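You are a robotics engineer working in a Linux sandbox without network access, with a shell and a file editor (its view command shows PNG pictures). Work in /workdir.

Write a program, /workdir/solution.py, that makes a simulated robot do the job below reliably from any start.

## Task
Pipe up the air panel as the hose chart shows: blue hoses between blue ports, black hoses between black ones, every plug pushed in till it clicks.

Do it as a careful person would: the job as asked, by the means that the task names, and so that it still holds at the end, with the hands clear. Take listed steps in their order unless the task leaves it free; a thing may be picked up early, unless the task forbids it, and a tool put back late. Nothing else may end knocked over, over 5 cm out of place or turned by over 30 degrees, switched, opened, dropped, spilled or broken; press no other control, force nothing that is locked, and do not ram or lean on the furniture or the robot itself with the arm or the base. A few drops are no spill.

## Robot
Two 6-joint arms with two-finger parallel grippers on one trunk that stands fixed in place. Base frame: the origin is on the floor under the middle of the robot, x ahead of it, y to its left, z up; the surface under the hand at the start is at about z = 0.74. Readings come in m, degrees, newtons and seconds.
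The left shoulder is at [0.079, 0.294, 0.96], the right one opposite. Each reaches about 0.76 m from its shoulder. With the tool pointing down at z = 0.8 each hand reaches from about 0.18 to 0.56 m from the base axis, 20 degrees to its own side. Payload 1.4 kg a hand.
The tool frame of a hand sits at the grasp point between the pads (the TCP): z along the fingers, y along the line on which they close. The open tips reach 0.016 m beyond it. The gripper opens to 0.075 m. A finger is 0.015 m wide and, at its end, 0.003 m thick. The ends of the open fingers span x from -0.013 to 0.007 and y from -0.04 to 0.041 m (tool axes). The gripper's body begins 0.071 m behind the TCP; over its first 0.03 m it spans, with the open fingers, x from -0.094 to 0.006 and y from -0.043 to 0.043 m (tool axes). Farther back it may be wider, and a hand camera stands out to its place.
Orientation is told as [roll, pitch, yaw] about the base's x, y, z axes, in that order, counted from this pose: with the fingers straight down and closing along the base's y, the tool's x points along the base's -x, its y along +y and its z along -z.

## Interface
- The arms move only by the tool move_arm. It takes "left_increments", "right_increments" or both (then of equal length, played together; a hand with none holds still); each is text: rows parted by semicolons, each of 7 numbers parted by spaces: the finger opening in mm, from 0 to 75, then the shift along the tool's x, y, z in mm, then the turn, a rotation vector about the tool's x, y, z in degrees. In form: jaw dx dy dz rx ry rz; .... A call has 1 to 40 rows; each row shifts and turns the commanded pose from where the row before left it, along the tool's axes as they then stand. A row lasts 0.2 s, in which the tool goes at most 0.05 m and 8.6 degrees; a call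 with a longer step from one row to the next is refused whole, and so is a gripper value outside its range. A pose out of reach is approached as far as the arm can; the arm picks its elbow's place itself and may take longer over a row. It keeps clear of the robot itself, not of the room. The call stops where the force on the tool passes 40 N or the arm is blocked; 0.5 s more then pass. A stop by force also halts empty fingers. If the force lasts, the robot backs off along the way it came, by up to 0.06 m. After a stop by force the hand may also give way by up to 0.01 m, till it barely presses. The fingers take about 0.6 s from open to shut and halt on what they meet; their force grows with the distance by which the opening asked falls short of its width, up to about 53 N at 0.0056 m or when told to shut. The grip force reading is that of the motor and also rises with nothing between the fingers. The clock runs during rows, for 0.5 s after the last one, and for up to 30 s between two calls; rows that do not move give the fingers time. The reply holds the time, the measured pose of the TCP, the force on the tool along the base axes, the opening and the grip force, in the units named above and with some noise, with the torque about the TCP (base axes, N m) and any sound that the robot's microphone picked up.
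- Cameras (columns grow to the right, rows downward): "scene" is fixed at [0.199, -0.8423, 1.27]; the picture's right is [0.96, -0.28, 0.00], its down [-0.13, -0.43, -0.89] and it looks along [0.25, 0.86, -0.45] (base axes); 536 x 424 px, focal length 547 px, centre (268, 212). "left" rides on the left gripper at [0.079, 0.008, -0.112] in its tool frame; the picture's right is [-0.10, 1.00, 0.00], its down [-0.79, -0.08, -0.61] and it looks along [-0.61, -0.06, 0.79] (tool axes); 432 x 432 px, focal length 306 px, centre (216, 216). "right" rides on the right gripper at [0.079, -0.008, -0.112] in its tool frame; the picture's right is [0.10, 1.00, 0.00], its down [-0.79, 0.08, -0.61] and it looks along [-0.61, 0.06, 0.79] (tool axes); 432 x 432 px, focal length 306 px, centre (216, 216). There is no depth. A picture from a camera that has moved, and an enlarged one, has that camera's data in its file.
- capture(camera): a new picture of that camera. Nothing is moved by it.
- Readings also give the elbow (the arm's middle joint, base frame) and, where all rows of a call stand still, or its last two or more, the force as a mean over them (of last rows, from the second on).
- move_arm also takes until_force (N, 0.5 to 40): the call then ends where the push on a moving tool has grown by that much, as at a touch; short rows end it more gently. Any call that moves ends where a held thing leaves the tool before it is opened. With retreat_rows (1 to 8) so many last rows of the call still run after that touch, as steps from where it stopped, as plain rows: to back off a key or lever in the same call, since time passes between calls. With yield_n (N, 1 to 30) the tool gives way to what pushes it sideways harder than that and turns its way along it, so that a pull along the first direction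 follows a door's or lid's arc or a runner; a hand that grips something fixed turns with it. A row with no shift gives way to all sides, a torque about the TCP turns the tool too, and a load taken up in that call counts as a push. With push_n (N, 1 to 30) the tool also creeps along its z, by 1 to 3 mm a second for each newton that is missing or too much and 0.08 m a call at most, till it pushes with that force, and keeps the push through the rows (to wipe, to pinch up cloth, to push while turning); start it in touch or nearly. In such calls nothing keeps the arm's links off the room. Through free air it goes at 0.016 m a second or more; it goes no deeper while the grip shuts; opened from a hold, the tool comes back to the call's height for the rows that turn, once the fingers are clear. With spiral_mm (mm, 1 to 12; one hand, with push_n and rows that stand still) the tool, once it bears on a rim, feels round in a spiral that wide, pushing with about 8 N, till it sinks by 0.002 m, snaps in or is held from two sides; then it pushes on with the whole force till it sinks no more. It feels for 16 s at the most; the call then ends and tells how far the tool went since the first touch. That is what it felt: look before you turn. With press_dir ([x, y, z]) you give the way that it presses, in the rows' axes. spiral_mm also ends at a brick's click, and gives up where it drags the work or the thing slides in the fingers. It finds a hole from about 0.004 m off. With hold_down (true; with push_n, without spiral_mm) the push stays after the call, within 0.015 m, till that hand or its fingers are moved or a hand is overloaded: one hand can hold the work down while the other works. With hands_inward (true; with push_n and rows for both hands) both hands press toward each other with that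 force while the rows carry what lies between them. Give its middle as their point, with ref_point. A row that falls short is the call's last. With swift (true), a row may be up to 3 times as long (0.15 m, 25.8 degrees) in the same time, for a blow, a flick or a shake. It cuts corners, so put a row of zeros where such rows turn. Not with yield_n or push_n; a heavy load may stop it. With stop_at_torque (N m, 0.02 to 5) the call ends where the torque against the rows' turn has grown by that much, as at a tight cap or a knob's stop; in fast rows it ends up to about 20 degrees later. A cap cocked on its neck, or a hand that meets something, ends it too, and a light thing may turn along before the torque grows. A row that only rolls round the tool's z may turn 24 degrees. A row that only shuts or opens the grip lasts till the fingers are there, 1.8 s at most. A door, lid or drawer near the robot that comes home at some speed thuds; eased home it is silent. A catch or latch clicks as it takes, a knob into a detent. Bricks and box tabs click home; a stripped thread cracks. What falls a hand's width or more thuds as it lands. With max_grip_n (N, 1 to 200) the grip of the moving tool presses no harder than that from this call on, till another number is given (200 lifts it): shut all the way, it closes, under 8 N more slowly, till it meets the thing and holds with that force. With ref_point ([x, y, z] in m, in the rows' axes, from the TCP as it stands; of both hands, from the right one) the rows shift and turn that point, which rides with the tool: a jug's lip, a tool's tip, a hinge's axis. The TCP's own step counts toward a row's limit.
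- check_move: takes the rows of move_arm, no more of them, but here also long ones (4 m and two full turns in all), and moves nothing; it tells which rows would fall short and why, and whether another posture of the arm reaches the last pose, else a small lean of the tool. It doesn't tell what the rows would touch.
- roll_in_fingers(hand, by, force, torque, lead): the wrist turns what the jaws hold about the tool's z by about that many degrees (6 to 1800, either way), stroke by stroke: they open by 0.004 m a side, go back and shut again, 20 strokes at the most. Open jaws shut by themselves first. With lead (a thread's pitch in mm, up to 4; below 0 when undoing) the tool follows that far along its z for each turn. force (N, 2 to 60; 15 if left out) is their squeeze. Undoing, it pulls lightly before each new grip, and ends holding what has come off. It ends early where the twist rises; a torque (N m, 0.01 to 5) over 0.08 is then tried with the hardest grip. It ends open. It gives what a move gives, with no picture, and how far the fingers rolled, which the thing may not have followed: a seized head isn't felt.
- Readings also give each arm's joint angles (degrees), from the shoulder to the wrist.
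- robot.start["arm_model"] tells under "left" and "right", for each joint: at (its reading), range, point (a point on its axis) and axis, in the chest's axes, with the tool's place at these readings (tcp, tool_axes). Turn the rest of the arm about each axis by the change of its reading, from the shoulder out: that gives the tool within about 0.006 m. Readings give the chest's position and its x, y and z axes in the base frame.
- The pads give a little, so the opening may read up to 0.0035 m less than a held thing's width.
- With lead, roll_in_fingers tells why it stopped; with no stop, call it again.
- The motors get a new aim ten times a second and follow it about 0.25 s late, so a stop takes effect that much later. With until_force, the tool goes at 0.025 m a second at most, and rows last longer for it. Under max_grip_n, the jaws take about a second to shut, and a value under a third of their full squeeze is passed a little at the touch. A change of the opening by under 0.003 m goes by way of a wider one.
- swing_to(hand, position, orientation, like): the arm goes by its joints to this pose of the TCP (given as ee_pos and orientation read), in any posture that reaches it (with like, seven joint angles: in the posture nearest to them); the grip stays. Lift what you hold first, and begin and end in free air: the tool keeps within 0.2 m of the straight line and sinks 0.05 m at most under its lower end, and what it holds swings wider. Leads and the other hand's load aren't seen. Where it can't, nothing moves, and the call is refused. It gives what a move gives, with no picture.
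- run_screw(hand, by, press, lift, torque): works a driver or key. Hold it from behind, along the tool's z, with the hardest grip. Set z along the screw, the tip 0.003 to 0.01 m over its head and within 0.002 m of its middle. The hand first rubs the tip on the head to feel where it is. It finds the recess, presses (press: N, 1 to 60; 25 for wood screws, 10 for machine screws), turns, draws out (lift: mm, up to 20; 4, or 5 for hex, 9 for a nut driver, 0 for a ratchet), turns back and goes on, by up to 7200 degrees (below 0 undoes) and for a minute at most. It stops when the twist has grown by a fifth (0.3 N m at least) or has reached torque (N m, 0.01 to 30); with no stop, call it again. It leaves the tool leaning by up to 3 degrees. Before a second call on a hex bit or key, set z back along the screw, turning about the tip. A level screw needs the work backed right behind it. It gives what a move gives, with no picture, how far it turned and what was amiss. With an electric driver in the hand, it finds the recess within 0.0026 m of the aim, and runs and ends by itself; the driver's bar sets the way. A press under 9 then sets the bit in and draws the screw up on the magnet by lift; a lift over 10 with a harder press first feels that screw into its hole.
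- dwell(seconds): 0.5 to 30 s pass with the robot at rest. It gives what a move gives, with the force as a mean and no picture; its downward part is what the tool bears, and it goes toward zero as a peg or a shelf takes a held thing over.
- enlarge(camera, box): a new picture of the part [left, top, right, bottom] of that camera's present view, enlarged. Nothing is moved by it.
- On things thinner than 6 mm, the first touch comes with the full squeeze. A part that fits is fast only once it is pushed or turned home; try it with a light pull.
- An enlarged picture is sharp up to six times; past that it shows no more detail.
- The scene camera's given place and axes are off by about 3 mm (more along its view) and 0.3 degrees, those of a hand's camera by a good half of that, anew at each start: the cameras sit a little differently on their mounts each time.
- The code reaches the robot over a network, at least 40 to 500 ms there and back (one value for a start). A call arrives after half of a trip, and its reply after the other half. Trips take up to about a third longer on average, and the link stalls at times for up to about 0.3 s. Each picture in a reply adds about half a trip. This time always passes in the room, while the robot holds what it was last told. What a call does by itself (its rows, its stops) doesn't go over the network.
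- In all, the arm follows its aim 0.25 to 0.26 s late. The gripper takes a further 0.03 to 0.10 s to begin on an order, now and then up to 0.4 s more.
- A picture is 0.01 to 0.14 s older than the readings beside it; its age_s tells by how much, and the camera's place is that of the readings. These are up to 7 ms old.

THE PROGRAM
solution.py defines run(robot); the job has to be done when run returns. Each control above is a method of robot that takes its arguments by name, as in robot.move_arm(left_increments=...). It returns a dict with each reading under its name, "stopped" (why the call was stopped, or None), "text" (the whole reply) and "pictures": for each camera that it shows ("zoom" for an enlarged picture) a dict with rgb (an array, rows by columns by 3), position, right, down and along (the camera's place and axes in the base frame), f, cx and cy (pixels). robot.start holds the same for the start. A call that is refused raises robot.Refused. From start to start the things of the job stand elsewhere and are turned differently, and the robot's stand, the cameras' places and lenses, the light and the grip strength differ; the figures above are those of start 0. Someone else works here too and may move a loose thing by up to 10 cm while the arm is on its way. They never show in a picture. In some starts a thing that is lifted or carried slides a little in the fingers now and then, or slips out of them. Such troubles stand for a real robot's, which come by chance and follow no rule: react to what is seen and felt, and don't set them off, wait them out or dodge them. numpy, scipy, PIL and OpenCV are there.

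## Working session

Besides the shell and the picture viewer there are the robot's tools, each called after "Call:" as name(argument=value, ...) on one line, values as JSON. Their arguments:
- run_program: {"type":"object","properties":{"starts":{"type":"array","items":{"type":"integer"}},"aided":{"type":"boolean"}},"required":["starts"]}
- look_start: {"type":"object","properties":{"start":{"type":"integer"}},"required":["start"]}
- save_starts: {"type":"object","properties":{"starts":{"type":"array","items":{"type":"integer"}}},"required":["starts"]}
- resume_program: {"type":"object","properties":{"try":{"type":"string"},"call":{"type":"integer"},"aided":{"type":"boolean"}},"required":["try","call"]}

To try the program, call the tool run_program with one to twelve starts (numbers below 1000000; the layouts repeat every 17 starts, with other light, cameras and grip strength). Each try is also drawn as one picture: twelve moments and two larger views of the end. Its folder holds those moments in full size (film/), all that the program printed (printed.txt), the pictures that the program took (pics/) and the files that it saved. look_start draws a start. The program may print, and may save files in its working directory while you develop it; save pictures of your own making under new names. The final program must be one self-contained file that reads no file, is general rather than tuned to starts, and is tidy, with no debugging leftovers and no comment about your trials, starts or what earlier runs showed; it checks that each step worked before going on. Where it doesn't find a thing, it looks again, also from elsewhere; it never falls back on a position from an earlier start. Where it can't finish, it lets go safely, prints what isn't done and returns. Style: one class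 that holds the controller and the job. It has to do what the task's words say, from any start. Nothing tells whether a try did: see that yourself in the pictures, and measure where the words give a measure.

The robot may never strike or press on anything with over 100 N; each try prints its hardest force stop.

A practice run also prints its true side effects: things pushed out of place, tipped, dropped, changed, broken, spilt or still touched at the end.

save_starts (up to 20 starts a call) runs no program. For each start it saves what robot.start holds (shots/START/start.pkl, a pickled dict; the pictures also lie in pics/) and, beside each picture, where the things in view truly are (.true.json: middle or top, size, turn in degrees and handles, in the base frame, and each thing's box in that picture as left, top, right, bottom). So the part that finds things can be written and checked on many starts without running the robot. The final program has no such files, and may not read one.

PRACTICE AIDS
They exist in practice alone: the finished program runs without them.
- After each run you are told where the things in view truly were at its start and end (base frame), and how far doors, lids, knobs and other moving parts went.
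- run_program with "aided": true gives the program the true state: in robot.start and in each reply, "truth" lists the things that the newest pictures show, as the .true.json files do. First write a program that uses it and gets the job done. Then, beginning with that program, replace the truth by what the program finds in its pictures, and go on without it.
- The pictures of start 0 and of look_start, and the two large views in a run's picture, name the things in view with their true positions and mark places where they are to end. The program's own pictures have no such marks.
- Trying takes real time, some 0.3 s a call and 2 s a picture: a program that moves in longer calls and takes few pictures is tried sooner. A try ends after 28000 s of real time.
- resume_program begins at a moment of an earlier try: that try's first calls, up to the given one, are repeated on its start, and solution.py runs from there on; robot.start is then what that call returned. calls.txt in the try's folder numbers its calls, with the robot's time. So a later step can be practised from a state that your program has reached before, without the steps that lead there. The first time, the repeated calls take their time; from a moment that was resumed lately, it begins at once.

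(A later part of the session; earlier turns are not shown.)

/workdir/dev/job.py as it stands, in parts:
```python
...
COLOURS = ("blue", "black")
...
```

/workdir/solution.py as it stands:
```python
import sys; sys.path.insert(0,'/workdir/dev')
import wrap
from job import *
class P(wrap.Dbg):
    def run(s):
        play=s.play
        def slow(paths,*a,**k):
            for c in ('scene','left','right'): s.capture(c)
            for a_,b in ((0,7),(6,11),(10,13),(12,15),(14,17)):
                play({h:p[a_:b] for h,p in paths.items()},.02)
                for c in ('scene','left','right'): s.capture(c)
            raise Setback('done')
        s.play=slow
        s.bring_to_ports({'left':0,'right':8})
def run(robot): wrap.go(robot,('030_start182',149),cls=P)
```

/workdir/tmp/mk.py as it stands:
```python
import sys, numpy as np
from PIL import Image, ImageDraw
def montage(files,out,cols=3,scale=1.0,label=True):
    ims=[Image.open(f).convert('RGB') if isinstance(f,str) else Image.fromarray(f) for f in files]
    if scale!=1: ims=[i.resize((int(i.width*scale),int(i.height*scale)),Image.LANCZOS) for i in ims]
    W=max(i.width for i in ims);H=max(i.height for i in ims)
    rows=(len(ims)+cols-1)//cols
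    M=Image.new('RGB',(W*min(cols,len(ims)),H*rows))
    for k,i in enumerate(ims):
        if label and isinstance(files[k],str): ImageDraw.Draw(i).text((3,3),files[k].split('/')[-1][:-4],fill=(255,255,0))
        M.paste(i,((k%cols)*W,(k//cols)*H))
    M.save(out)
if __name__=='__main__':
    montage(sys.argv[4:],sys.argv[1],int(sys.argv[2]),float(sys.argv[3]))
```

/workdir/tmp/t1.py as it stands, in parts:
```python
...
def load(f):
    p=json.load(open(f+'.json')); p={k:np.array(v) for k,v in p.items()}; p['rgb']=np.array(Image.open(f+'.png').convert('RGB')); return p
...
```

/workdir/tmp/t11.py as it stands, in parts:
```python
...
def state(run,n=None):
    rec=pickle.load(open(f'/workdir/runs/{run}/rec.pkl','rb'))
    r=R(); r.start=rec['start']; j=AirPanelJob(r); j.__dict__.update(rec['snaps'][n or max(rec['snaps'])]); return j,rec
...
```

```bash
cd /workdir; cat dev/p7_seat.py dev/p8_main.py; cat dev/wrap.py tmp/stub.py tmp/res.sh tmp/sum.sh tmp/lg.sh tmp/w.py tmp/t11.py
```

```text
    # ---------------------------------------------------------------- seating a plug

    def upright(self, hand, point, yaw):
        """The pose that stands the held plug upright with its tip at this point."""
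        tip, axis = self.held[hand]
        tools = self.lined_up(tool_axes(yaw, PICK_LEAN - 90), axis, -UP)
        return point - tools @ tip, tools

    def plan_seating(self, hand, port):
        """Yaws for seating a plug in this port, with the joints to wait over it and their merits."""
        yaws, top = SIDE[hand] * np.arange(-110, 31, 7), self.ports()[port]
        away = self.rest_joints(OTHER[hand])
        joints, merit = self.rate(hand, *self.upright(hand, top + 0.05 * UP, yaws), other_joints=away)
        merit = np.minimum(merit, (self.solve(hand, *self.upright(hand, top + ARCH_TOP * UP, yaws))[1] - 3) / 6)
        down = self.rate(hand, *self.upright(hand, top - TIP_LENGTH * UP, yaws), 0.02, other_joints=away, tips=False)[1]
        merit = np.minimum(merit, down)
        for other in self.ports()[list(self.seated)]:
            behind = np.clip((top - other) @ level(yaws).T, 0, 0.16)[:, None]
            merit = np.minimum(merit, np.linalg.norm(top - behind * level(yaws) - other, axis=1) / 0.03)
        return yaws, joints, merit - abs(SIDE[hand] * yaws + 50) / 200

    def bring_to_ports(self, targets):
        """Carry the held plugs over the fitted hoses and down to their ports; gives each hand's yaw."""
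        plans = {hand: self.plan_seating(hand, port) for hand, port in targets.items()}
        if len(plans) == 2:
            (_, left, left_merit), (_, right, right_merit) = plans["left"], plans["right"]
            apart = self.clearance("left", np.broadcast_to(left[:, None], (len(left), *right.shape)), right)
            merit = np.minimum(np.minimum.outer(left_merit, right_merit), apart / 0.02)
            merit = merit + 0.2 * np.add.outer(left_merit, right_merit)
            picks = dict(zip(HANDS, np.unravel_index(merit.argmax(), merit.shape)))
        else:
            picks = {hand: plan[2].argmax() for hand, plan in plans.items()}
        yaws = {hand: plans[hand][0][k] for hand, k in picks.items()}
        above = {hand: self.upright(hand, self.ports()[port] + ARCH_TOP * UP, yaws[hand]) for hand, port in targets.items()}
        self.travel({hand: self.solve(hand, *above[hand])[0] for hand in targets}, 0.025)
        self.play({hand: self.line(hand, (0.05 - ARCH_TOP) * UP) for hand in targets}, 0.02)
        self.check_grip(*targets)
        return yaws

    def line_up(self, hand, port, yaw, offset):
        """Guide the plug's tip by camera till it stands just over the port; gives the point aimed at."""
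        colour, tops = COLOURS[port % 2], [self.ports()[port]]
        top = tops[0]
        self.measure_held(hand, colour)
        for look, height in enumerate((0.018, 0.007, 0.007, 0.012, 0.007, 0.007)):
            self.reach(hand, *self.upright(hand, top + offset + height * UP, yaw), step=0.012)
            self.check_grip(hand)
            view = self.close_up(hand, top + (0.008 + height / 2) * UP, 0.026 + height / 2)
            seen = self.fit_port(view, top)
            if seen is not None:
                # A look tells the port's direction well but its distance poorly, so that is averaged.
                tops.append(seen)
                ray = unit(seen - view["position"])
                top = seen + ray * (ray @ (np.mean(tops, axis=0) - seen))
            steady = self.measure_held(hand, colour, view) or look > 3
            if steady and height < 0.01 and np.linalg.norm((self.held_plug(hand)[0] - top - offset)[:2]) < 0.0013:
                break
        return top + offset

    def press(self, hand, force, shift):
        """Add a force straight down through the plug's tip, by the joints' aims, while the hand shifts."""
        _, _, points, axes = self.true_chain(hand, self.joints(hand))
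        strain = force * (np.cross(self.held_plug(hand)[0] - points, axes) @ UP) / STIFFNESS
        self.glide(hand, shift, 0.005, strain=strain)

    def push_home(self, hand, port, top):
        """Lower the plug into the port and press harder and harder till it clicks."""
        clicks = self.clicks
        self.glide(hand, top - 0.005 * UP - self.held_plug(hand)[0], step=0.004)
        slack, depth = self.aim[hand] - self.joints(hand), self.held_plug(hand)[0][2]
        for force in (6, 5, 4, 4, 4, 3):
            if self.clicks > clicks:
                break
            tip = self.held_plug(hand)[0]
            self.press(hand, force, 0.7 * (top - tip) * [1, 1, 0] + (tip[2] - depth) * UP)
            depth = tip[2]
        if self.clicks > clicks:
            self.seated.add(port)
        self.play({hand: np.array([self.aim[hand], self.joints(hand) + slack])}, step=0.01)

    def seat(self, hand, port, yaw):
        for ahead in (0, -0.002, 0.0015, -0.004):
            self.push_home(hand, port, self.line_up(hand, port, yaw, ahead * level(yaw)))
            if port in self.seated:
                self.let_go(hand, 0.1)
                self.park(hand)
                return
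            self.glide(hand, 0.02 * UP, 0.005)
        raise Setback(f"the plug doesn't click into {PORT_NAMES[port]}")

    # ---------------------------------------------------------------- the job

    def step(self, pair):
        """Do the next thing that this hose needs."""
        colour = COLOURS[pair[0] % 2]
        free = sorted((port for port in pair if port not in self.seated), key=lambda port: -PORTS[port, 1])
        holders = [hand for hand in HANDS if self.held[hand]]
        self.check_grip(*holders)
        awkward = [hand for hand in holders if not self.sits_well(hand)]
        if not holders:
            self.fetch(colour)
        elif len(holders) == 1 and (awkward or self.takes_left <= 0):
            self.lay_down(holders[0])
        elif len(holders) < len(free):
            self.take_hanging(holders[0], colour)
        elif awkward:
            self.hand_over(awkward[0])
        else:
            targets = dict(zip(holders, free))
            yaws = self.bring_to_ports(targets)
            for hand, port in targets.items():
                self.seat(hand, port, yaws[hand])

    def back_off(self):
        """After a setback, let go of what is seated or badly caught and draw the empty hands out of the way."""
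        for hand in HANDS:
            tip = self.held[hand] and self.held_plug(hand)[0]
            if tip is not None and count_near(tip + TIP_LENGTH * UP, self.ports()[list(self.seated)]):
                self.held[hand] = None
            if not self.held[hand] and not self.parked(hand):
                self.let_go(hand)
                self.park(hand)

    def persist(self, name, step, done):
        """Repeat a step till its work is done, recovering from setbacks; tells whether it got done."""
        self.setbacks, action = 0, step
        for _ in range(40):
            if action is step and done() or self.setbacks > 11:
                break
            try:
                action()
                action = step
            except Setback as setback:
                print(f"{name}: {setback}")
                self.setbacks += 1
                action = self.back_off if action is step else step
        return done()

    def prepare(self):
        self.find_panel()
        self.calibrate()
        self.pairs = self.read_chart()

    def clear_hands(self):
        """Put down what is still held and go to rest."""
        for hand in HANDS:
            if self.held[hand] and self.setbacks < 3:
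                self.lay_down(hand)
            elif self.held[hand]:
                self.let_go(hand)
        self.park(*HANDS)

    def run(self):
        self.persist("getting ready", self.prepare, lambda: self.pairs)
        for pair in sorted(self.pairs, key=lambda pair: (abs(PORTS[pair[1], 1]), PORTS[pair[1], 1], -pair[1])):
            if not self.persist(PORT_NAMES[pair[1]], lambda: self.step(pair), lambda: self.seated.issuperset(pair)):
                break
        self.persist("clearing the hands", self.clear_hands, lambda: self.parked(*HANDS) and not any(self.held.values()))
        missing = [name for port, name in enumerate(PORT_NAMES) if port not in self.seated]
        print("Not piped up: " + ", ".join(missing) if missing else "All twelve plugs have clicked in.")


def run(robot):
    AirPanelJob(robot).run()
"""Development wrapper: logs calls, records pictures and state, compares with the truth."""
import sys,os,pickle,traceback,copy
from job import *
np.set_printoptions(precision=4,suppress=True,linewidth=200,legacy='1.25')
def mm(v): return np.round(np.asarray(v)*1000,1)
class Dbg(AirPanelJob):
    def __init__(s,robot):
        super().__init__(robot); s.V=[]; s.n=0; s.snaps={}; s.truth=[]; s.depth=0
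    def snapshot(s):
        return copy.deepcopy({k:getattr(s,k) for k in s.__dict__ if k not in('robot','V','snaps','state','sightings','arms','depth','find_panel','calibrate')})
    def call(s,name,**k):
        r=super().call(name,**k); s.n+=1
        if r.get('truth'): s.truth=r['truth']
        if name in('capture','enlarge'):
            c=k['camera']; s.V.append((s.n,c,r['pictures']['zoom' if name=='enlarge' else c],None if c=='scene' else s.joints(c),r.get('truth')))
        lag=max([np.linalg.norm(s.reading(h)[0]-s.command[h][0]) for h in HANDS if h+'_increments' in k] or [0])
        if lag>.02 and not getattr(s,'pushing',0): s.say('LAG %.0f'%(lag*1000),[f.name for f in traceback.extract_stack()[-5:-2]],*[(h,'aim',np.degrees(s.aim[h]).round(),'is',np.degrees(s.joints(h)).round()) for h in HANDS if h+'_increments' in k])
        if name=='move_arm':
            E={k:str(v)[:400] for k,v in r.items() if k not in s.robot.start and k!='heard'}
            if E: print(s.n,E,file=open('text.log','a'))
            if lag>.02: print(s.n,r['text'],file=open('full.log','a'))
        if r.get('stopped') or r.get('heard'): s.say('  !!',name,r.get('stopped'),r.get('heard'))
        with open('calls.log','a') as f:
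            print(s.n,'%.1f'%s.state['t'],name,*['| %s %s lag %s F %s w %.1f'%(h[0],s.pose(h)[0].round(3),mm(s.reading(h)[0]-s.command[h][0]),s.state[h+'_ft_force'],s.state[h+'_width']*1000) for h in HANDS if h+'_increments' in k],r.get('heard') or '',file=f)
        return r
    def say(s,*a): print('#%d t%.0f'%(s.n,s.state['t']),*a)
    def vs(s,plug):
        if plug is None: return 'None'
        c=plug[0]-0.022*plug[1]; T=[t for t in s.truth if 'plug' in t['name']]
        if not T or min(np.linalg.norm(c-t['centre']) for t in T)>.025: return 'c %s ax %s'%(c.round(3),plug[1].round(2))
        t=min(T,key=lambda t:np.linalg.norm(c-t['centre']))
        return 'c %s err %s tilt %.0f/%s'%(c.round(3),mm(c-t['centre']),angle(plug[1],-UP),t['tilt'])
    def plug_near(s,view,colour,tip,axis,reach,tilt,held=False):
        r=super().plug_near(view,colour,tip,axis,reach,tilt,held)
        if not held: s.say('  hanging',s.vs(r),'moved',None if r is None else mm(r[0]-tip))
        return r
    def measure_held(s,hand,colour,view=None):
        r=super().measure_held(hand,colour,view); t,a=s.held[hand]
        s.say('  held',hand,r,'tip',mm(t),'ang %.1f side %.1f'%(np.degrees(np.arctan2(a[2],a[0])),np.degrees(a[1])),'out %.1f'%((t-PAD)@a*1000),'off %.1f'%(np.cross(t-PAD,a)[1]*1000),s.vs(s.held_plug(hand))); return r
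    def fit_port(s,view,p):
        r=super().fit_port(view,p); s.say('  port',None if r is None else (r.round(4),mm(r-p))); return r
    def buried(s,hand,colour,tip,axis):
        r=super().buried(hand,colour,tip,axis)
        if r: s.say(' NOTE buried',tip.round(3))
        return r
    def lay_out(s,hand,bends):
        s.say(' NOTE lay_out',len(bends)); r=super().lay_out(hand,bends); s.say(' NOTE done',r,s.misses[-1:] and s.misses[-1].round(3)); return r
    def push_home(s,hand,port,top):
        g=s.held_plug(hand)[0]-top; n=s.n; T=s.true_plug(s.held_plug(hand)); s.pushing=1; miss=super().push_home(hand,port,top); r=port in s.seated; s.pushing=0; o=''
        if r and s.truth:
            s.capture(hand); U=s.true_plug(s.held_plug(hand)); yaw=heading(s.pose(hand)[1][:,2]); o='true miss (ahead,left) %s tilt %s'%(mm((T['centre']-g-np.array(U['centre']))@turn(np.radians(yaw)*UP))[:2],T['tilt'])
        s.say(' pushed',hand,r,'calls',s.n-n,'gap',mm(g),o); return miss
    def true_plug(s,plug):
        c=plug[0]-0.022*plug[1]; T=[t for t in s.truth if 'plug' in t['name']]
        return min(T,key=lambda t:np.linalg.norm(c-t['centre'])) if T else None
    def survey(s,*a):
        r=super().survey(*a); b=r[0]; s.say(' survey',a[0],'%.2f'%b[0],*((b[1],s.vs(b[2:4]),'head %.0f crowd %.1f'%(heading(b[3]),b[4])) if b[0] else ()),'bends',len(r[1])); return r
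    def grip(s,hand,tip,axis):
        super().grip(hand,tip,axis); s.say(' grip',hand,s.vs((tip,axis)),'w',s.state[hand+'_width'])
    def lay_down(s,h):
        super().lay_down(h); s.say(' laid',s.pose(h)[0].round(3))
    def plan_meeting(s,h):
        r=super().plan_meeting(h); p,R=s.true_chain(h,r[0])[:2]; s.say(' meeting',r[1].round(3),'holder',p.round(3),'yaw %.0f'%heading(R[:,2]),'bend %.0f'%angle(R@s.held[h][1],UP)); return r
    def bring_to_ports(s,t):
        r=super().bring_to_ports(t); s.say(' at ports',t,r); return r
    def step(s,pair):
        for k in s.seated:
            for t in s.truth:
                if 'plug' in t['name'] and np.linalg.norm((t['centre']-s.ports()[k])[:2])<.015 and (t['centre'][2]>.8085 or t['tilt']>5): s.say('LOOSE',k,t['centre'],t['tilt'])
        s.snaps[s.n]=s.snapshot(); s.say('STEP',pair,'held',[h for h in HANDS if s.held[h]],'seated',sorted(s.seated)); return super().step(pair)
    def read_chart(s):
        if getattr(s,'pairs_',None): return s.pairs_
        s.pairs_=super().read_chart(); s.say('chart',s.pairs_,'panel',s.panel,[len(x[3]) for x in s.sightings]); return s.pairs_
def go(robot,resume=None,cls=Dbg):
    sys.stdout=open('log.txt','w',buffering=1)
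    if resume:
        run,n=resume; rec=pickle.load(open(f'/workdir/runs/{run}/rec.pkl','rb')); now=dict(robot.start)
        class Rb:
            start=rec['start']
            def __getattr__(s,k): return getattr(robot,k)
        j=cls(Rb()); j.__dict__.update(rec['snaps'][n]); j.state.update(now); j.find_panel=j.calibrate=lambda:None
    else: j=cls(robot)
    try: j.run()
    except Exception: traceback.print_exc(file=sys.stdout)
    finally:
        j.say('END seated',sorted(j.seated))
        pickle.dump(dict(start=j.robot.start,last=j.snapshot() if not resume else None,V=j.V,snaps=j.snaps,errors=j.errors,guess=j.panel_guess),open('rec.pkl','wb'))
import sys; sys.path.insert(0,'/workdir/dev')
import wrap
def run(robot): wrap.go(robot)
#!/bin/bash
printf "import sys; sys.path.insert(0,'/workdir/dev')\nimport wrap\ndef run(robot): wrap.go(robot,('$1',$2))\n" > /workdir/solution.py
#!/bin/bash
# short summary of the latest batch (or of the given run number)
n=${1:-$(ls /workdir/runs | tail -1 | cut -c1-3)}
for d in /workdir/runs/${n}_*; do echo "== $(basename $d) $(grep END $d/log.txt | cut -c1-90)"
 grep "^[A-Z]* b[a-z]*:\|^[A-Za-z.]*Error\|Refused\|LOOSE\|pushed.*False\|laid\|NOTE" $d/log.txt | cut -c1-110 | uniq -c | sed 's/^ *1 /  /'
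 grep "!!" $d/log.txt | grep -v "None snap$" | sed 's/the force on the tool passed its limit//; s/(the readings.*)//' | cut -c1-110
 grep LAG $d/log.txt | awk '{printf "%s:%s ",$1,$4} END{if(NR)print ""}' | cut -c1-200
done
#!/bin/bash
# lg.sh run a b [calls]: log lines between two call numbers
f=$(ls -d /workdir/runs/$1*| head -1)
if [ -n "$4" ]; then awk -v a=$2 -v b=$3 '$1>=a && $1<=b && $3=="move_arm"' $f/calls.log | sed 's/move_arm //; s/  */ /g' | cut -c1-170
else awk -v a=$2 -v b=$3 -F'[# ]' '/^#/{n=$2} n>=a && n<=b' $f/log.txt | sed 's/array//g; s/  */ /g' | cut -c1-150; fi
import sys,pickle,glob; sys.path.insert(0,'/workdir/tmp')
from mk import montage
import numpy as np, cv2
ims=[]; A=sys.argv[1:]
while A:
    run,a,b=A[:3]; A=A[3:]; rec=pickle.load(open(glob.glob(f'/workdir/runs/{run}*')[0]+'/rec.pkl','rb'))
    for n,c,p,q,t in [v for v in rec['V'] if int(a)<=v[0]<=int(b)]:
        im=np.ascontiguousarray(p['rgb'][::-1,::-1] if c!='scene' else p['rgb']).copy(); im=cv2.resize(im,(300,300),interpolation=cv2.INTER_AREA); cv2.putText(im,f'{run[-3:]} {n} {c[0]}',(4,16),0,.55,(255,255,0),2); ims.append(im)
montage(ims[:16],'/workdir/tmp/a.png',4)
from t10 import *
def state(run,n=None):
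    rec=pickle.load(open(f'/workdir/runs/{run}/rec.pkl','rb'))
    r=R(); r.start=rec['start']; j=AirPanelJob(r); j.__dict__.update(rec['snaps'][n or max(rec['snaps'])]); return j,rec
if __name__=='__main__':
  j,rec=state('018_start5'); print(j.chart[0],heading(j.chart[1][:,0]))
  print([(n,t['centre'][2],t['tilt']) for n,c,p,q,T in rec['V'] for t in T or [] if 'plug' in t['name'] and np.linalg.norm(np.array(t['centre'])-[.45,.065,.81])<.012][::3])
  j.jaws['left']=28; j.aim['right']=j.rest_joints('right')
  for c,hd in (([.662,.078,.7475],-76),([.7,.091,.7475],-74)):
    c=np.array(c)-[.005,.005,0]
    for sk in (0,15,30,45):
        ax=level(float(hd+sk)); ways=np.column_stack(grid([180,0],np.arange(-50,51,10),np.arange(-48,49,6)))
        pl,T=j.grasp_pose(c+.022*ax,ax,ways.T); q,m=j.solve('left',pl,T); cl=j.clearance('left',q,tips=False); ok=(m>3)&(cl>0)
        o=np.argsort(abs(ways[:,2])+1000*~ok)[:4]; print(c,sk,[(ways[k].tolist(),round(m[k]),round(cl[k]*1000)) for k in o if ok[k]])
```

```bash
cd /workdir; cp tmp/stub.py solution.py; tmp/lg.sh 030_start171 365 440 | head -70; python3 tmp/w.py 030_start171 385 425
```

```text
#365 t830 pushed left True calls 7 gap [-0.2 -0.8 7.3] true miss (ahead,left) [-0.4 0.7] tilt 1
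#369 t840 held right False tip [12.7 1.4 45.2] ang 41.0 side 0.0 out 31.4 off 16.7 c [ 0.407 -0.152 0.866] ax [ 0.04 0.03 -1. ]
#373 t845 port (([ 0.4017, -0.1612, 0.7965]), ([-0.6, -0.6, -0.6]))
#373 t845 held right False tip [16.7 1.8 36. ] ang 43.2 side 0.0 out 28.7 off 6.0 c [ 0.396 -0.169 0.84 ] ax [ 0.03 0.03 -1. ]
#376 t848 port (([ 0.4029, -0.1579, 0.7958]), ([ 1. , 3.2, -0.6]))
#376 t848 held right True tip [20.1 1.8 31.7] ang 39.2 side 0.0 out 28.0 off 2.6 c [ 0.399 -0.164 0.825] ax [-0.05 -0.05 -1. ]
#379 t852 port (([ 0.4041, -0.1595, 0.7957]), ([ 2.4, -0.1, -0.9]))
#379 t852 held right True tip [21.7 1.6 28.7] ang 38.1 side 0.0 out 27.4 off -0.3 c [ 0.399 -0.161 0.826] ax [-0.02 -0.01 -1. ]
#381 t854 port (([ 0.4048, -0.1587, 0.7961]), ([ 1.5, 1.7, -0. ]))
#381 t854 held right False tip [21.9 0.9 27.9] ang 35.3 side 0.0 out 27.0 off 0.3 c [ 0.405 -0.16 0.831] ax [-0.03 -0.04 -1. ]
#383 t856 port (([ 0.4045, -0.1584, 0.7959]), ([ 0.7, 1.5, -0.8]))
#383 t856 held right True tip [26.1 0.7 17. ] ang 32.4 side 0.0 out 24.8 off -9.7 c [ 0.396 -0.168 0.828] ax [-0.04 -0.04 -1. ]
#387 t860 port (([ 0.404 , -0.157 , 0.7971]), ([0.4, 2.5, 0.8]))
#387 t860 held right True tip [27.1 0.7 16.7] ang 32.0 side 0.0 out 25.5 off -10.4 c [ 0.403 -0.16 0.825] ax [-0. -0. -1.]
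#395 t877 pushed right False calls 8 gap [-0.2 -1.9 5.2] 
#397 t879 held right False tip [27.1 1.1 16.7] ang 32.4 side 0.0 out 25.4 off -10.6 c [ 0.407 -0.159 0.817] ax [ 0.09 -0.05 -0.99]
#401 t884 port (([ 0.4017, -0.1602, 0.7973]), ([-0.6, 0.5, 0.1]))
#401 t884 held right False tip [24.7 1.1 16.7] ang 30.7 side 0.0 out 23.7 off -8.6 c [ 0.402 -0.161 0.839] ax [-0.02 -0.02 -1. ]
#403 t886 port (([ 0.4002, -0.1631, 0.7977]), ([-1.5, -2.9, 0.5]))
#403 t886 held right False tip [24.7 1.1 16.7] ang 30.7 side 0.0 out 23.7 off -8.6 c [ 0.4 -0.162 0.826] ax [-0. 0.01 -1. ]
#407 t891 port (([ 0.4004, -0.1628, 0.7977]), ([-1.2, -1.4, 0.4]))
#407 t891 held right False tip [24.7 1.1 16.7] ang 30.7 side 0.0 out 23.7 off -8.6 c [ 0.398 -0.163 0.825] ax [-0.01 0. -1. ]
#411 t895 port (([ 0.4044, -0.1589, 0.7968]), ([ 3.2, 2.9, -0.6]))
#411 t895 held right True tip [23.9 0.9 18.8] ang 30.2 side -0.0 out 24.1 off -6.2 c [ 0.403 -0.161 0.833] ax [-0. -0. -1.]
#415 t900 port (([ 0.4 , -0.1623, 0.7982]), ([-2.3, -0.9, 0.6]))
#415 t900 held right False tip [23.9 0.9 18.8] ang 29.7 side 0.0 out 24.2 off -5.9 c [ 0.401 -0.162 0.827] ax [-0. -0.01 -1. ]
#423 t915 pushed right False calls 8 gap [0.8 0.3 7. ] 
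#425 t917 held right False tip [23.9 0.9 18.8] ang 29.7 side 0.0 out 24.2 off -5.9 c [ 0.394 -0.164 0.823] ax [ 0. -0.01 -1. ]
#428 t921 port (([ 0.4011, -0.1603, 0.7973]), ([-1.2, 0.4, 0.2]))
#428 t921 held right True tip [23.9 1. 18.8] ang 28.5 side 0.0 out 24.3 off -5.4 c [ 0.404 -0.16 0.837] ax [-0.02 -0.02 -1. ]
#431 t924 port (([ 0.4031, -0.16 , 0.797 ]), ([ 1.9, 0.1, -0.3]))
#431 t924 held right False tip [23.9 1. 18.8] ang 28.5 side 0.0 out 24.3 off -5.4 c [ 0.403 -0.159 0.826] ax [-0. 0. -1.]
#434 t928 port (([ 0.4024, -0.1594, 0.7972]), ([-0.1, 1.3, 0.1]))
#434 t928 held right False tip [23.9 1. 18.8] ang 28.5 side 0.0 out 24.3 off -5.4 c [ 0.404 -0.16 0.826] ax [ 0. -0. -1.]
#438 t932 port (([ 0.4017, -0.1593, 0.7977]), ([-0.3, 0.5, 0.4]))
#438 t932 held right True tip [25.1 1.3 18.2] ang 28.3 side 0.0 out 25.1 off -6.5 c [ 0.403 -0.159 0.831] ax [ 0. -0. -1.]
```

View /workdir/tmp/a.png

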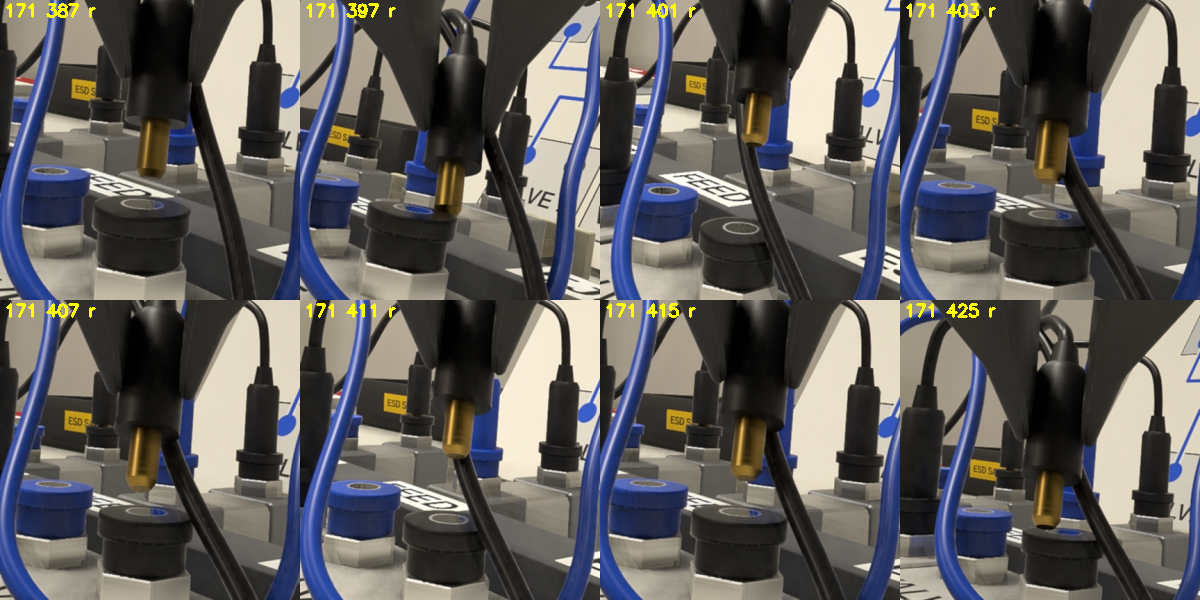

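```bash
cd /workdir; cat > tmp/t40.py <<'E'
import re,glob,sys,numpy as np
np.set_printoptions(precision=1,suppress=True,linewidth=200)
for d in sorted(glob.glob('runs/030_*')):
    cur={}
    for l in open(d+'/log.txt'):
        m=re.match(r'#(\d+) t\d+\s+grip (\w+)',l)
        if m:
            h=m[2]
            if h in cur and cur[h][1]: print(d[-3:],h[0],*cur[h][0],' '.join(cur[h][1]))
            cur[h]=[(m[1],),[]]
        m=re.match(r'#(\d+) t\d+\s+held (\w+) (\w+) tip .* ang (\S+) side \S+ out (\S+) off (\S+)',l)
        if m and m[2] in cur: cur[m[2]][1].append('%.0f%s'%(float(m[6]),'' if m[3]=='True' else '?'))
        m=re.match(r'#(\d+) t\d+\s+pushed (\w+) (\w+)',l)
        if m and m[2] in cur: cur[m[2]][1].append('OK' if m[3]=='True' else 'X')
    for h in cur: print(d[-3:],h[0],*cur[h][0],' '.join(cur[h][1]))
E
python3 tmp/t40.py | cut -c1-130 | awk '{printf "%s | ", $0; if(NR%3==0)print ""}' | head -70
```

```text
170 l 60 -2 -2 -2 -2 OK | 170 r 44 5 4 5 4 OK | 170 r 130 -0 -0 -1 -1 OK | 
170 l 110 6 7 8 8 OK | 170 l 195 -2 -2 -2? -2 OK | 170 r 181 3 3 3 3 OK | 
170 r 294 -0 -0 0 -0 OK | 170 l 275 1 1 2? 2 4 4 4 OK | 170 l 368 -2 -2 -1 -0 -0 OK | 
170 r 353 6 6 5? 2 2 2? 1? -6 X -5? -4? 3 -4 2 -6? 3 OK | 170 r 514 -3 -3 -3? -3? -3? -3 -3 OK | 170 l 498 6 6 7 7 OK | 
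171 l 59 -3 -2 -2 -2 OK | 171 r 44 5 4 4 4 4 OK | 171 r 126 -1 -2 -1 -2 -2 OK | 
171 l 112 1 1 3 3 3 OK | 171 l 197 -2 -1 -1 -3 OK | 171 r 181 4 4 4 4 OK | 
171 r 261 -2 -2 -2 -2 OK | 171 l 247 2 2 3? 2 OK | 171 r 314 9 17? 6? 3 -0 0? -10 -10 X -11? -9? -9? -9? -6 -6? X -6? -5 -5? -5? -6 -6? X -6? -4? -6 -7 X -7 -5? -4 -4? -4? -4? X -4? | 
171 r 604 10 | 171 r 814 1 -1 -2? -10 -10? -10? -11? X -11? -11? -11? -11? -11? -11 -8 X -8? -8? -8? -8? -8? -8? X -8? -8? -8? -8? -8? -8? X -8?  | 171 l 342 -2 -1 -2 -1 -1 OK | 
172 l 59 -2 -2 -1 -1 -1 OK | 172 r 45 5 1? 5 5 OK | 172 r 137 -2 -2 -2 -2 OK | 
172 l 117 -0 1 2 2 3 OK | 172 l 207 -1 -1 -1 -1 -1 OK | 172 r 192 2 2 2 2 OK | 
172 r 290 1 0 0 0 OK | 172 l 261 0 2 2 2 OK | 172 l 361 -3 -4 -3 -2 OK | 
172 r 346 4 3 2 2 3 X 4? 5 7 6? 3? -1 -0 OK | 172 r 458 0 0 0 0 OK | 172 l 444 6 5 7 8 8 8 8 OK | 
173 l 57 -4 -3 -3 -2 OK | 173 r 43 7 6 6 6 OK | 173 r 126 -0 -0 0 -1 OK | 
173 l 109 1 2 2 3 3 2 2 2 OK | 173 l 205 -2 -2 -2 -1 OK | 173 l 261 8 | 
173 r 190 3 3 4 4 4 OK | 173 r 343 -2 -2 -2 -2 OK | 173 l 325 5 6 8 7 7 6? 7 6 OK | 
174 l 56 -1 -1 -0 0 0 OK | 174 r 42 4 4 3 3 OK | 174 r 130 0 0? 1 -0 -0 OK | 
174 l 114 6 6 6 7 OK | 174 l 200 -1 -1 -1? -1 OK | 174 r 183 8 7 7 7 OK | 
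174 r 277 -2 -2 -2 -2 OK | 174 l 262 6 6 5 5? 4? 2? 4 OK | 174 l 363 -2 2? -1 -1 OK | 
174 r 347 3 3 3 3 OK | 174 r 438 -2 -2 -2? -1? -4? -4? -5? -5 X -12 -5? -9 -2 -3? -3 -2 OK | 174 l 421 7 8 8 9 OK | 
176 l 59 -2 -1 -1 -1 OK | 176 r 45 7 7 6 6 OK | 176 r 130 -0 -0 -1 -0 OK | 
176 l 115 2 3 3 4? 4 OK | 176 l 219 -1 -1 -1? -0 OK | 176 r 202 6 6 6 6 OK | 
176 r 291 -3 -3 -3 -3 OK | 176 l 273 4 5 6 6 5 OK | 176 l 366 -4 -4 -3 -2 OK | 
176 r 348 7 4 6 7 OK | 176 r 467 -2 -2 -3 -2 OK | 176 l 448 9 10 10 11 OK | 
178 l 60 -3 -3 -3 -3 -3 OK | 178 r 45 6 3 5 5 5 OK | 178 r 134 -2 -1 -1 -1 -2 -2 -2 OK | 
178 l 119 6 6 5 6 7 7 7 OK | 178 l 216 -3 -3 -4? -4? -2 OK | 178 r 202 4 4 4 4 OK | 
178 r 281 -2 -2 -1 -2 -2 -2 -2 OK | 178 l 266 2 3 2? 2 0 OK | 178 l 365 -2 -2 -2 -2 OK | 
178 r 345 3 3 2 3? 5 4? 4 4? OK | 178 r 442 -1 -1 -1 -0 0 OK | 178 l 427 5 6 6 7 OK | 
180 l 57 -4 -4 -4 -4 OK | 180 r 43 2 2 1 1 2 1 2 2 OK | 180 r 134 -3 -3 -2 -3 OK | 
180 l 119 3 4 4 4 4 OK | 180 l 205 -2 -2 -1 -1 OK | 180 r 190 2 1 2 1 OK | 
180 r 289 -2 -2 -2 -2 OK | 180 l 273 8 7 6? 4 4 X 4? 8 8 OK | 180 l 374 -2 -1 -1 -1 OK | 
180 r 358 2 1 1? 1 2 2? -2 -1? X 1 2? -2 -2 OK | 180 r 476 -2 -4 -3 -2 OK | 180 l 456 1 2 3 4 3 OK | 
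182 l 62 -1 -1 -0 -0 OK | 182 r 42 4 3 4 1 4 0 4 4 OK | 182 r 148 -1 -1 -1 -2 -2 OK | 
182 l 130 7 9? 11 9? 9 9 9 OK | 182 l 230 -3 -3 -3 -4 OK | 182 r 214 5 5 6 6 OK | 
182 r 303 -1 -0 -0 -0 OK | 182 l 286 2 3 2 2 1 1 2 OK | 182 l 390 -5 -5 -4 -5 -5 -5 -5 OK | 
182 r 366 1 1 -1? -1 -4? -1 -10? 0 X -1 0 -0 0 X 1 1 1 OK | 182 r 515 -3 | 182 r 529 1 1 1 0 OK | 
182 l 501 3 3 3 3 OK | 185 l 57 0 -1 -1 -1 -1 OK | 185 r 43 4 4? 3 4 4 OK | 
185 r 140 -0 -0? -0? -1 OK | 185 l 121 9 9 10 10 OK | 185 l 209 -3 -3 -3 -1 -1? -1? -1? OK | 
185 r 194 2 2 2 2 2 OK | 185 r 289 -2 -2 -2 -3 OK | 185 l 274 9 8 8 7 OK | 
185 l 352 -1 -1 -1 0 OK | 185 r 338 4 4 2? 3 OK | 185 r 455 -1 -1 -1 -1 OK | 
185 l 438 4 4 5 5 5 OK | 186 l 55 -1 -1 -0 -0 OK | 186 r 41 6 6 6 6 OK | 
186 r 122 -3 -3 -3 -4 OK | 186 l 103 1 2 3 3 OK | 186 l 213 -2 -2 -2 -2 -3 OK | 
186 r 191 4 4 4 4 4 OK | 186 r 286 -3 -2 -2 -2 OK | 186 l 267 4 4 4 4 OK | 
186 l 365 -1 -1 -1 -1 OK | 186 r 341 4 4 5? 6 6 OK | 186 r 595 -2 -2 -2? -2? 0 0? 0 0 OK | 
186 l 581 3 4 4? 4? 4? 4? 4? OK | 193 l 60 -3 -2 -2 -1 OK | 193 r 45 7 6 6 6 OK | 
193 r 133 -2 -2? -2 -2 -2? -2? -2 OK | 193 l 112 1 1 1 2 OK | 193 l 209 -4 -4 -3 -3 -4 OK | 
193 r 193 2 2 1 1 OK | 193 r 278 -2 -2 -2 -2 OK | 193 l 260 2 2 2 2 OK | 
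193 r 334 5 4? 1? 1 1? -7? -14 -14 X -14? -12 -12 -12? -13 -13? X -11? -8? -8? -8? -4 -3 -2 X -2? -2? -1? -1? -5? -5? X | 193 r 584 9 | 193 l 357 -2 -2 -1 -1 OK | 
```

```bash
cd /workdir; cat tmp/t10.py | head -30; tmp/lg.sh 030_start171 325 365 | head -40; python3 tmp/w.py 030_start171 335 383
```

```text
from t1 import *
import glob
PAN=pickle.load(open('/workdir/tmp/panels.pkl','rb'))
def plugs(s):
    T={}
    for f in glob.glob(f'/workdir/shots/{s}/pics/*.true.json'):
        for t in json.load(open(f))['things']:
            if 'plug' in t['name']: T[tuple(t['centre'])]=t
    return sorted(T.values(),key=lambda t:(t['name'],t['centre'][0]))
if __name__=='__main__':
  for s in range(17):
    j=mk(s); j.panel_guess=np.array([PAN[s][0],PAN[s][1],.7955,0])
    for h in HANDS: j.aim[h]=j.rest_joints(h); j.jaws[h]=28
    out=[]
    for t in plugs(s):
        c=np.array(t['centre']); ax=level(t['yaw']+90.); side=1 if 'blue' in t['name'] else -1
        if ax[1]*side>0: ax=-ax
        m,w=j.plan_grasp(HANDS[side<0],c+.022*ax,ax)
        out.append('%s%d,%d:%s'%('b' if side>0 else 'k',(c[0]-j.panel[0])*100,abs(c[1]-j.panel[1])*100,'ok' if m>2.3 else '%.1f/%d/%d'%(m,w[1],w[2])+('F' if w[0]==0 else '')))
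    print(s,j.panel[:2].round(2),' '.join(out))
#325 t723 hanging None moved None
STOPPER black: the hanging plug was lost from sight
#329 t736 STEP (5, 7) held ['right'] seated [0, 1, 2, 3, 8, 9, 10, 11]
#329 t736 meeting [ 0.323 -0.306 0.902] holder [ 0.317 -0.358 1.254] yaw 0 bend 87
#334 t752 hanging c [ 0.321 -0.316 0.906] ax [ 0.07 -0.11 -0.99] moved [ 0.1 -12.4 9.1]
#338 t773 hanging c [ 0.319 -0.311 0.907] ax [ 0.06 -0.1 -0.99] moved [-2.6 5.3 0.6]
#341 t778 hanging c [ 0.319 -0.309 0.908] ax [ 0.03 -0.01 -1. ] moved [-0.9 3.6 0.8]
#342 t780 grip left c [ 0.319 -0.309 0.908] ax [ 0.03 -0.01 -1. ] w 0.0115
#343 t780 held left True tip [22.7 0.4 21.9] ang 29.0 side -0.0 out 24.6 off -2.3 c [ 0.319 -0.307 0.907] ax [ 0.05 -0.07 -1. ]
#343 t780 STEP (5, 7) held ['left', 'right'] seated [0, 1, 2, 3, 8, 9, 10, 11]
#344 t790 LAG 38 ['bring_to_ports', 'bring_to_ports', 'travel'] ('left', 'aim', ([ 35., 14., 42., -20., 55., -5.]), 'is', ([ 35., 15., 43., -16., 54.,
#347 t805 at ports {'left': 7, 'right': 5} {'left': -47, 'right': 47}
#348 t805 held left True tip [22.4 0.4 22.3] ang 27.4 side -0.0 out 24.6 off -1.2 c [0.525 0.029 0.869] ax [-0.02 0.02 -1. ]
#351 t808 port (([0.5317, 0.028 , 0.7945]), ([ 3.2, -0.5, -2.6]))
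#351 t808 held left True tip [22.2 0.4 22.7] ang 29.1 side -0.0 out 24.6 off -1.5 c [0.529 0.029 0.837] ax [ 0.02 -0.03 -1. ]
#355 t813 port (([0.5306, 0.0271, 0.7963]), ([-0.2, -2. , 1.5]))
#355 t813 held left True tip [22.2 0.3 22.7] ang 27.4 side -0.0 out 24.6 off -0.7 c [0.532 0.028 0.824] ax [-0.02 0.02 -1. ]
#358 t816 port (([0.5309, 0.0275, 0.7958]), ([ 0.8, -0.1, -0.6]))
#358 t816 held left True tip [22.1 0.1 23.3] ang 29.1 side -0.0 out 24.8 off -0.9 c [0.53 0.028 0.825] ax [ 0.02 -0.03 -1. ]
#363 t827 !! move_arm None snap
#365 t830 pushed left True calls 7 gap [-0.2 -0.8 7.3] true miss (ahead,left) [-0.4 0.7] tilt 1
```

View /workdir/tmp/a.png

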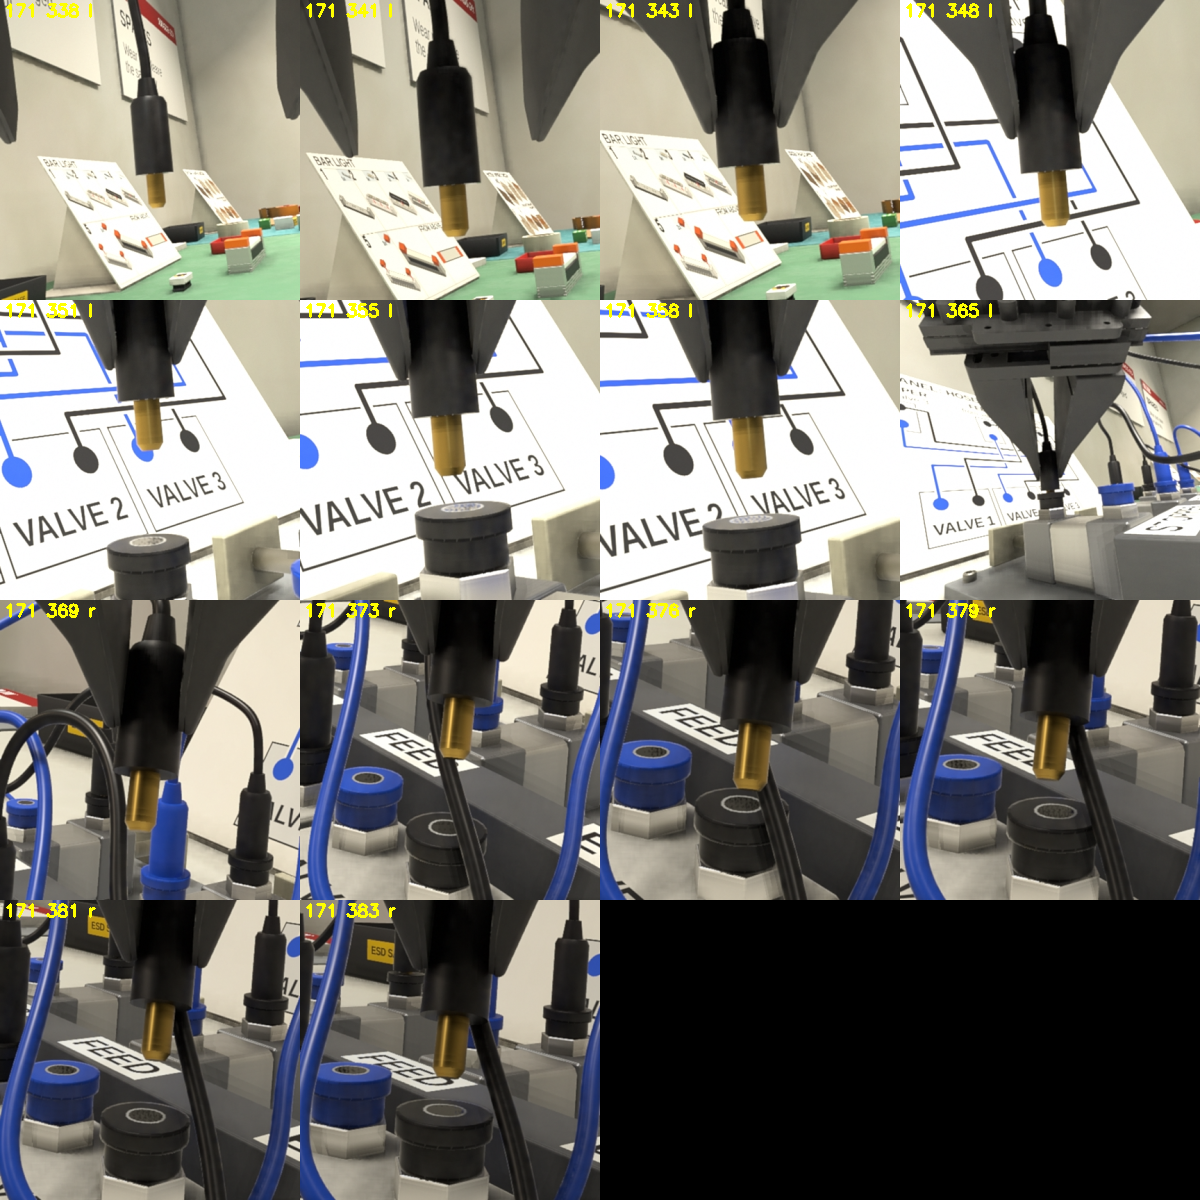

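```bash
cd /workdir; cat tmp/t1.py | head -20; cat > tmp/t41.py <<'E'
# dataset of held-plug looks
from t11 import *
import re
D=[]
for d in sorted(glob.glob('/workdir/runs/030_*')):
    run=d.split('/')[-1]; j,rec=state(run); V={v[0]:v for v in rec['V']}; cur={}; col=None
    for l in open(d+'/log.txt'):
        m=re.match(r'#(\d+) t\d+ STEP \((\d+)',l)
        if m: col=COLOURS[int(m[2])%2]
        m=re.match(r'#(\d+) t\d+\s+grip (\w+)',l)
        if m: cur[m[2]]=dict(run=run,hand=m[2],n=int(m[1]),colour=col,looks=[],errors=j.errors,start=rec['start']); D.append(cur[m[2]])
        m=re.match(r'#(\d+) t\d+\s+held (\w+) (\w+) tip \[(.*?)\] ang (\S+)',l)
        if m and m[2] in cur and int(m[1]) in V:
            cur[m[2]]['looks'].append((V[int(m[1])],np.array(m[4].split(),float)/1000,float(m[5])))
pickle.dump(D,open('/workdir/tmp/held.pkl','wb')); print(len(D),sum(len(x['looks']) for x in D))
E
cd tmp; python3 t41.py; ls -la held.pkl; python3 -c "
import pickle;D=pickle.load(open('held.pkl','rb'));print([t for t in D[0]['looks'][0][0][4] if 'plug' in t['name']][0])"
```

```text
import sys; sys.path.insert(0,'/workdir/dev')
import pickle, json, time
from job import *
from PIL import Image
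np.set_printoptions(precision=4,suppress=True,linewidth=200)
class R: pass
def mk(s):
    r=R(); r.start=pickle.load(open(f'/workdir/shots/{s}/start.pkl','rb')); return AirPanelJob(r)
def load(f):
    p=json.load(open(f+'.json')); p={k:np.array(v) for k,v in p.items()}; p['rgb']=np.array(Image.open(f+'.png').convert('RGB')); return p
def raw(p): return {"rgb":p['rgb'].astype(np.float32),'f':float(p['f']),'position':p['position'],'centre':np.array([p['cx'],p['cy']]),'axes':np.column_stack([p[n] for n in ('right','down','along')])}
if __name__=='__main__':
    j=mk(0); print(tool_axes(30,20)); 
    import base; print(base.tool(30,20))
    rng=np.random.RandomState(0)
    j.errors[10:]=rng.normal(0,.01,36)
    for h in HANDS:
        q=np.radians(rng.uniform([-60,-40,30,-80,10,-110],[100,80,160,80,170,110],(1000,6)))
        p,Rm,_,_=j.true_chain(h,q); q2,m=j.solve(h,p,Rm); e=np.degrees(np.abs(q2-q).max(1)); print(np.percentile(e,[50,80,90,99]), j.solve(h,p[0],Rm[0])[0]-q[0], np.percentile(np.linalg.norm(j.true_chain(h,q2)[0]-p,axis=1),[50,80,90,99]))
    for s in (0,11,7):
143 804
-rw-r--r-- 1 agent agent 474489993 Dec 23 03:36 held.pkl
{'name': 'blue hose plug', 'centre': [0.385, 0.253, 0.746], 'size': [0.013, 0.013, 0.044], 'yaw': -6.0, 'tilt': 90, 'foot_top_z': [0.739, 0.754]}
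```

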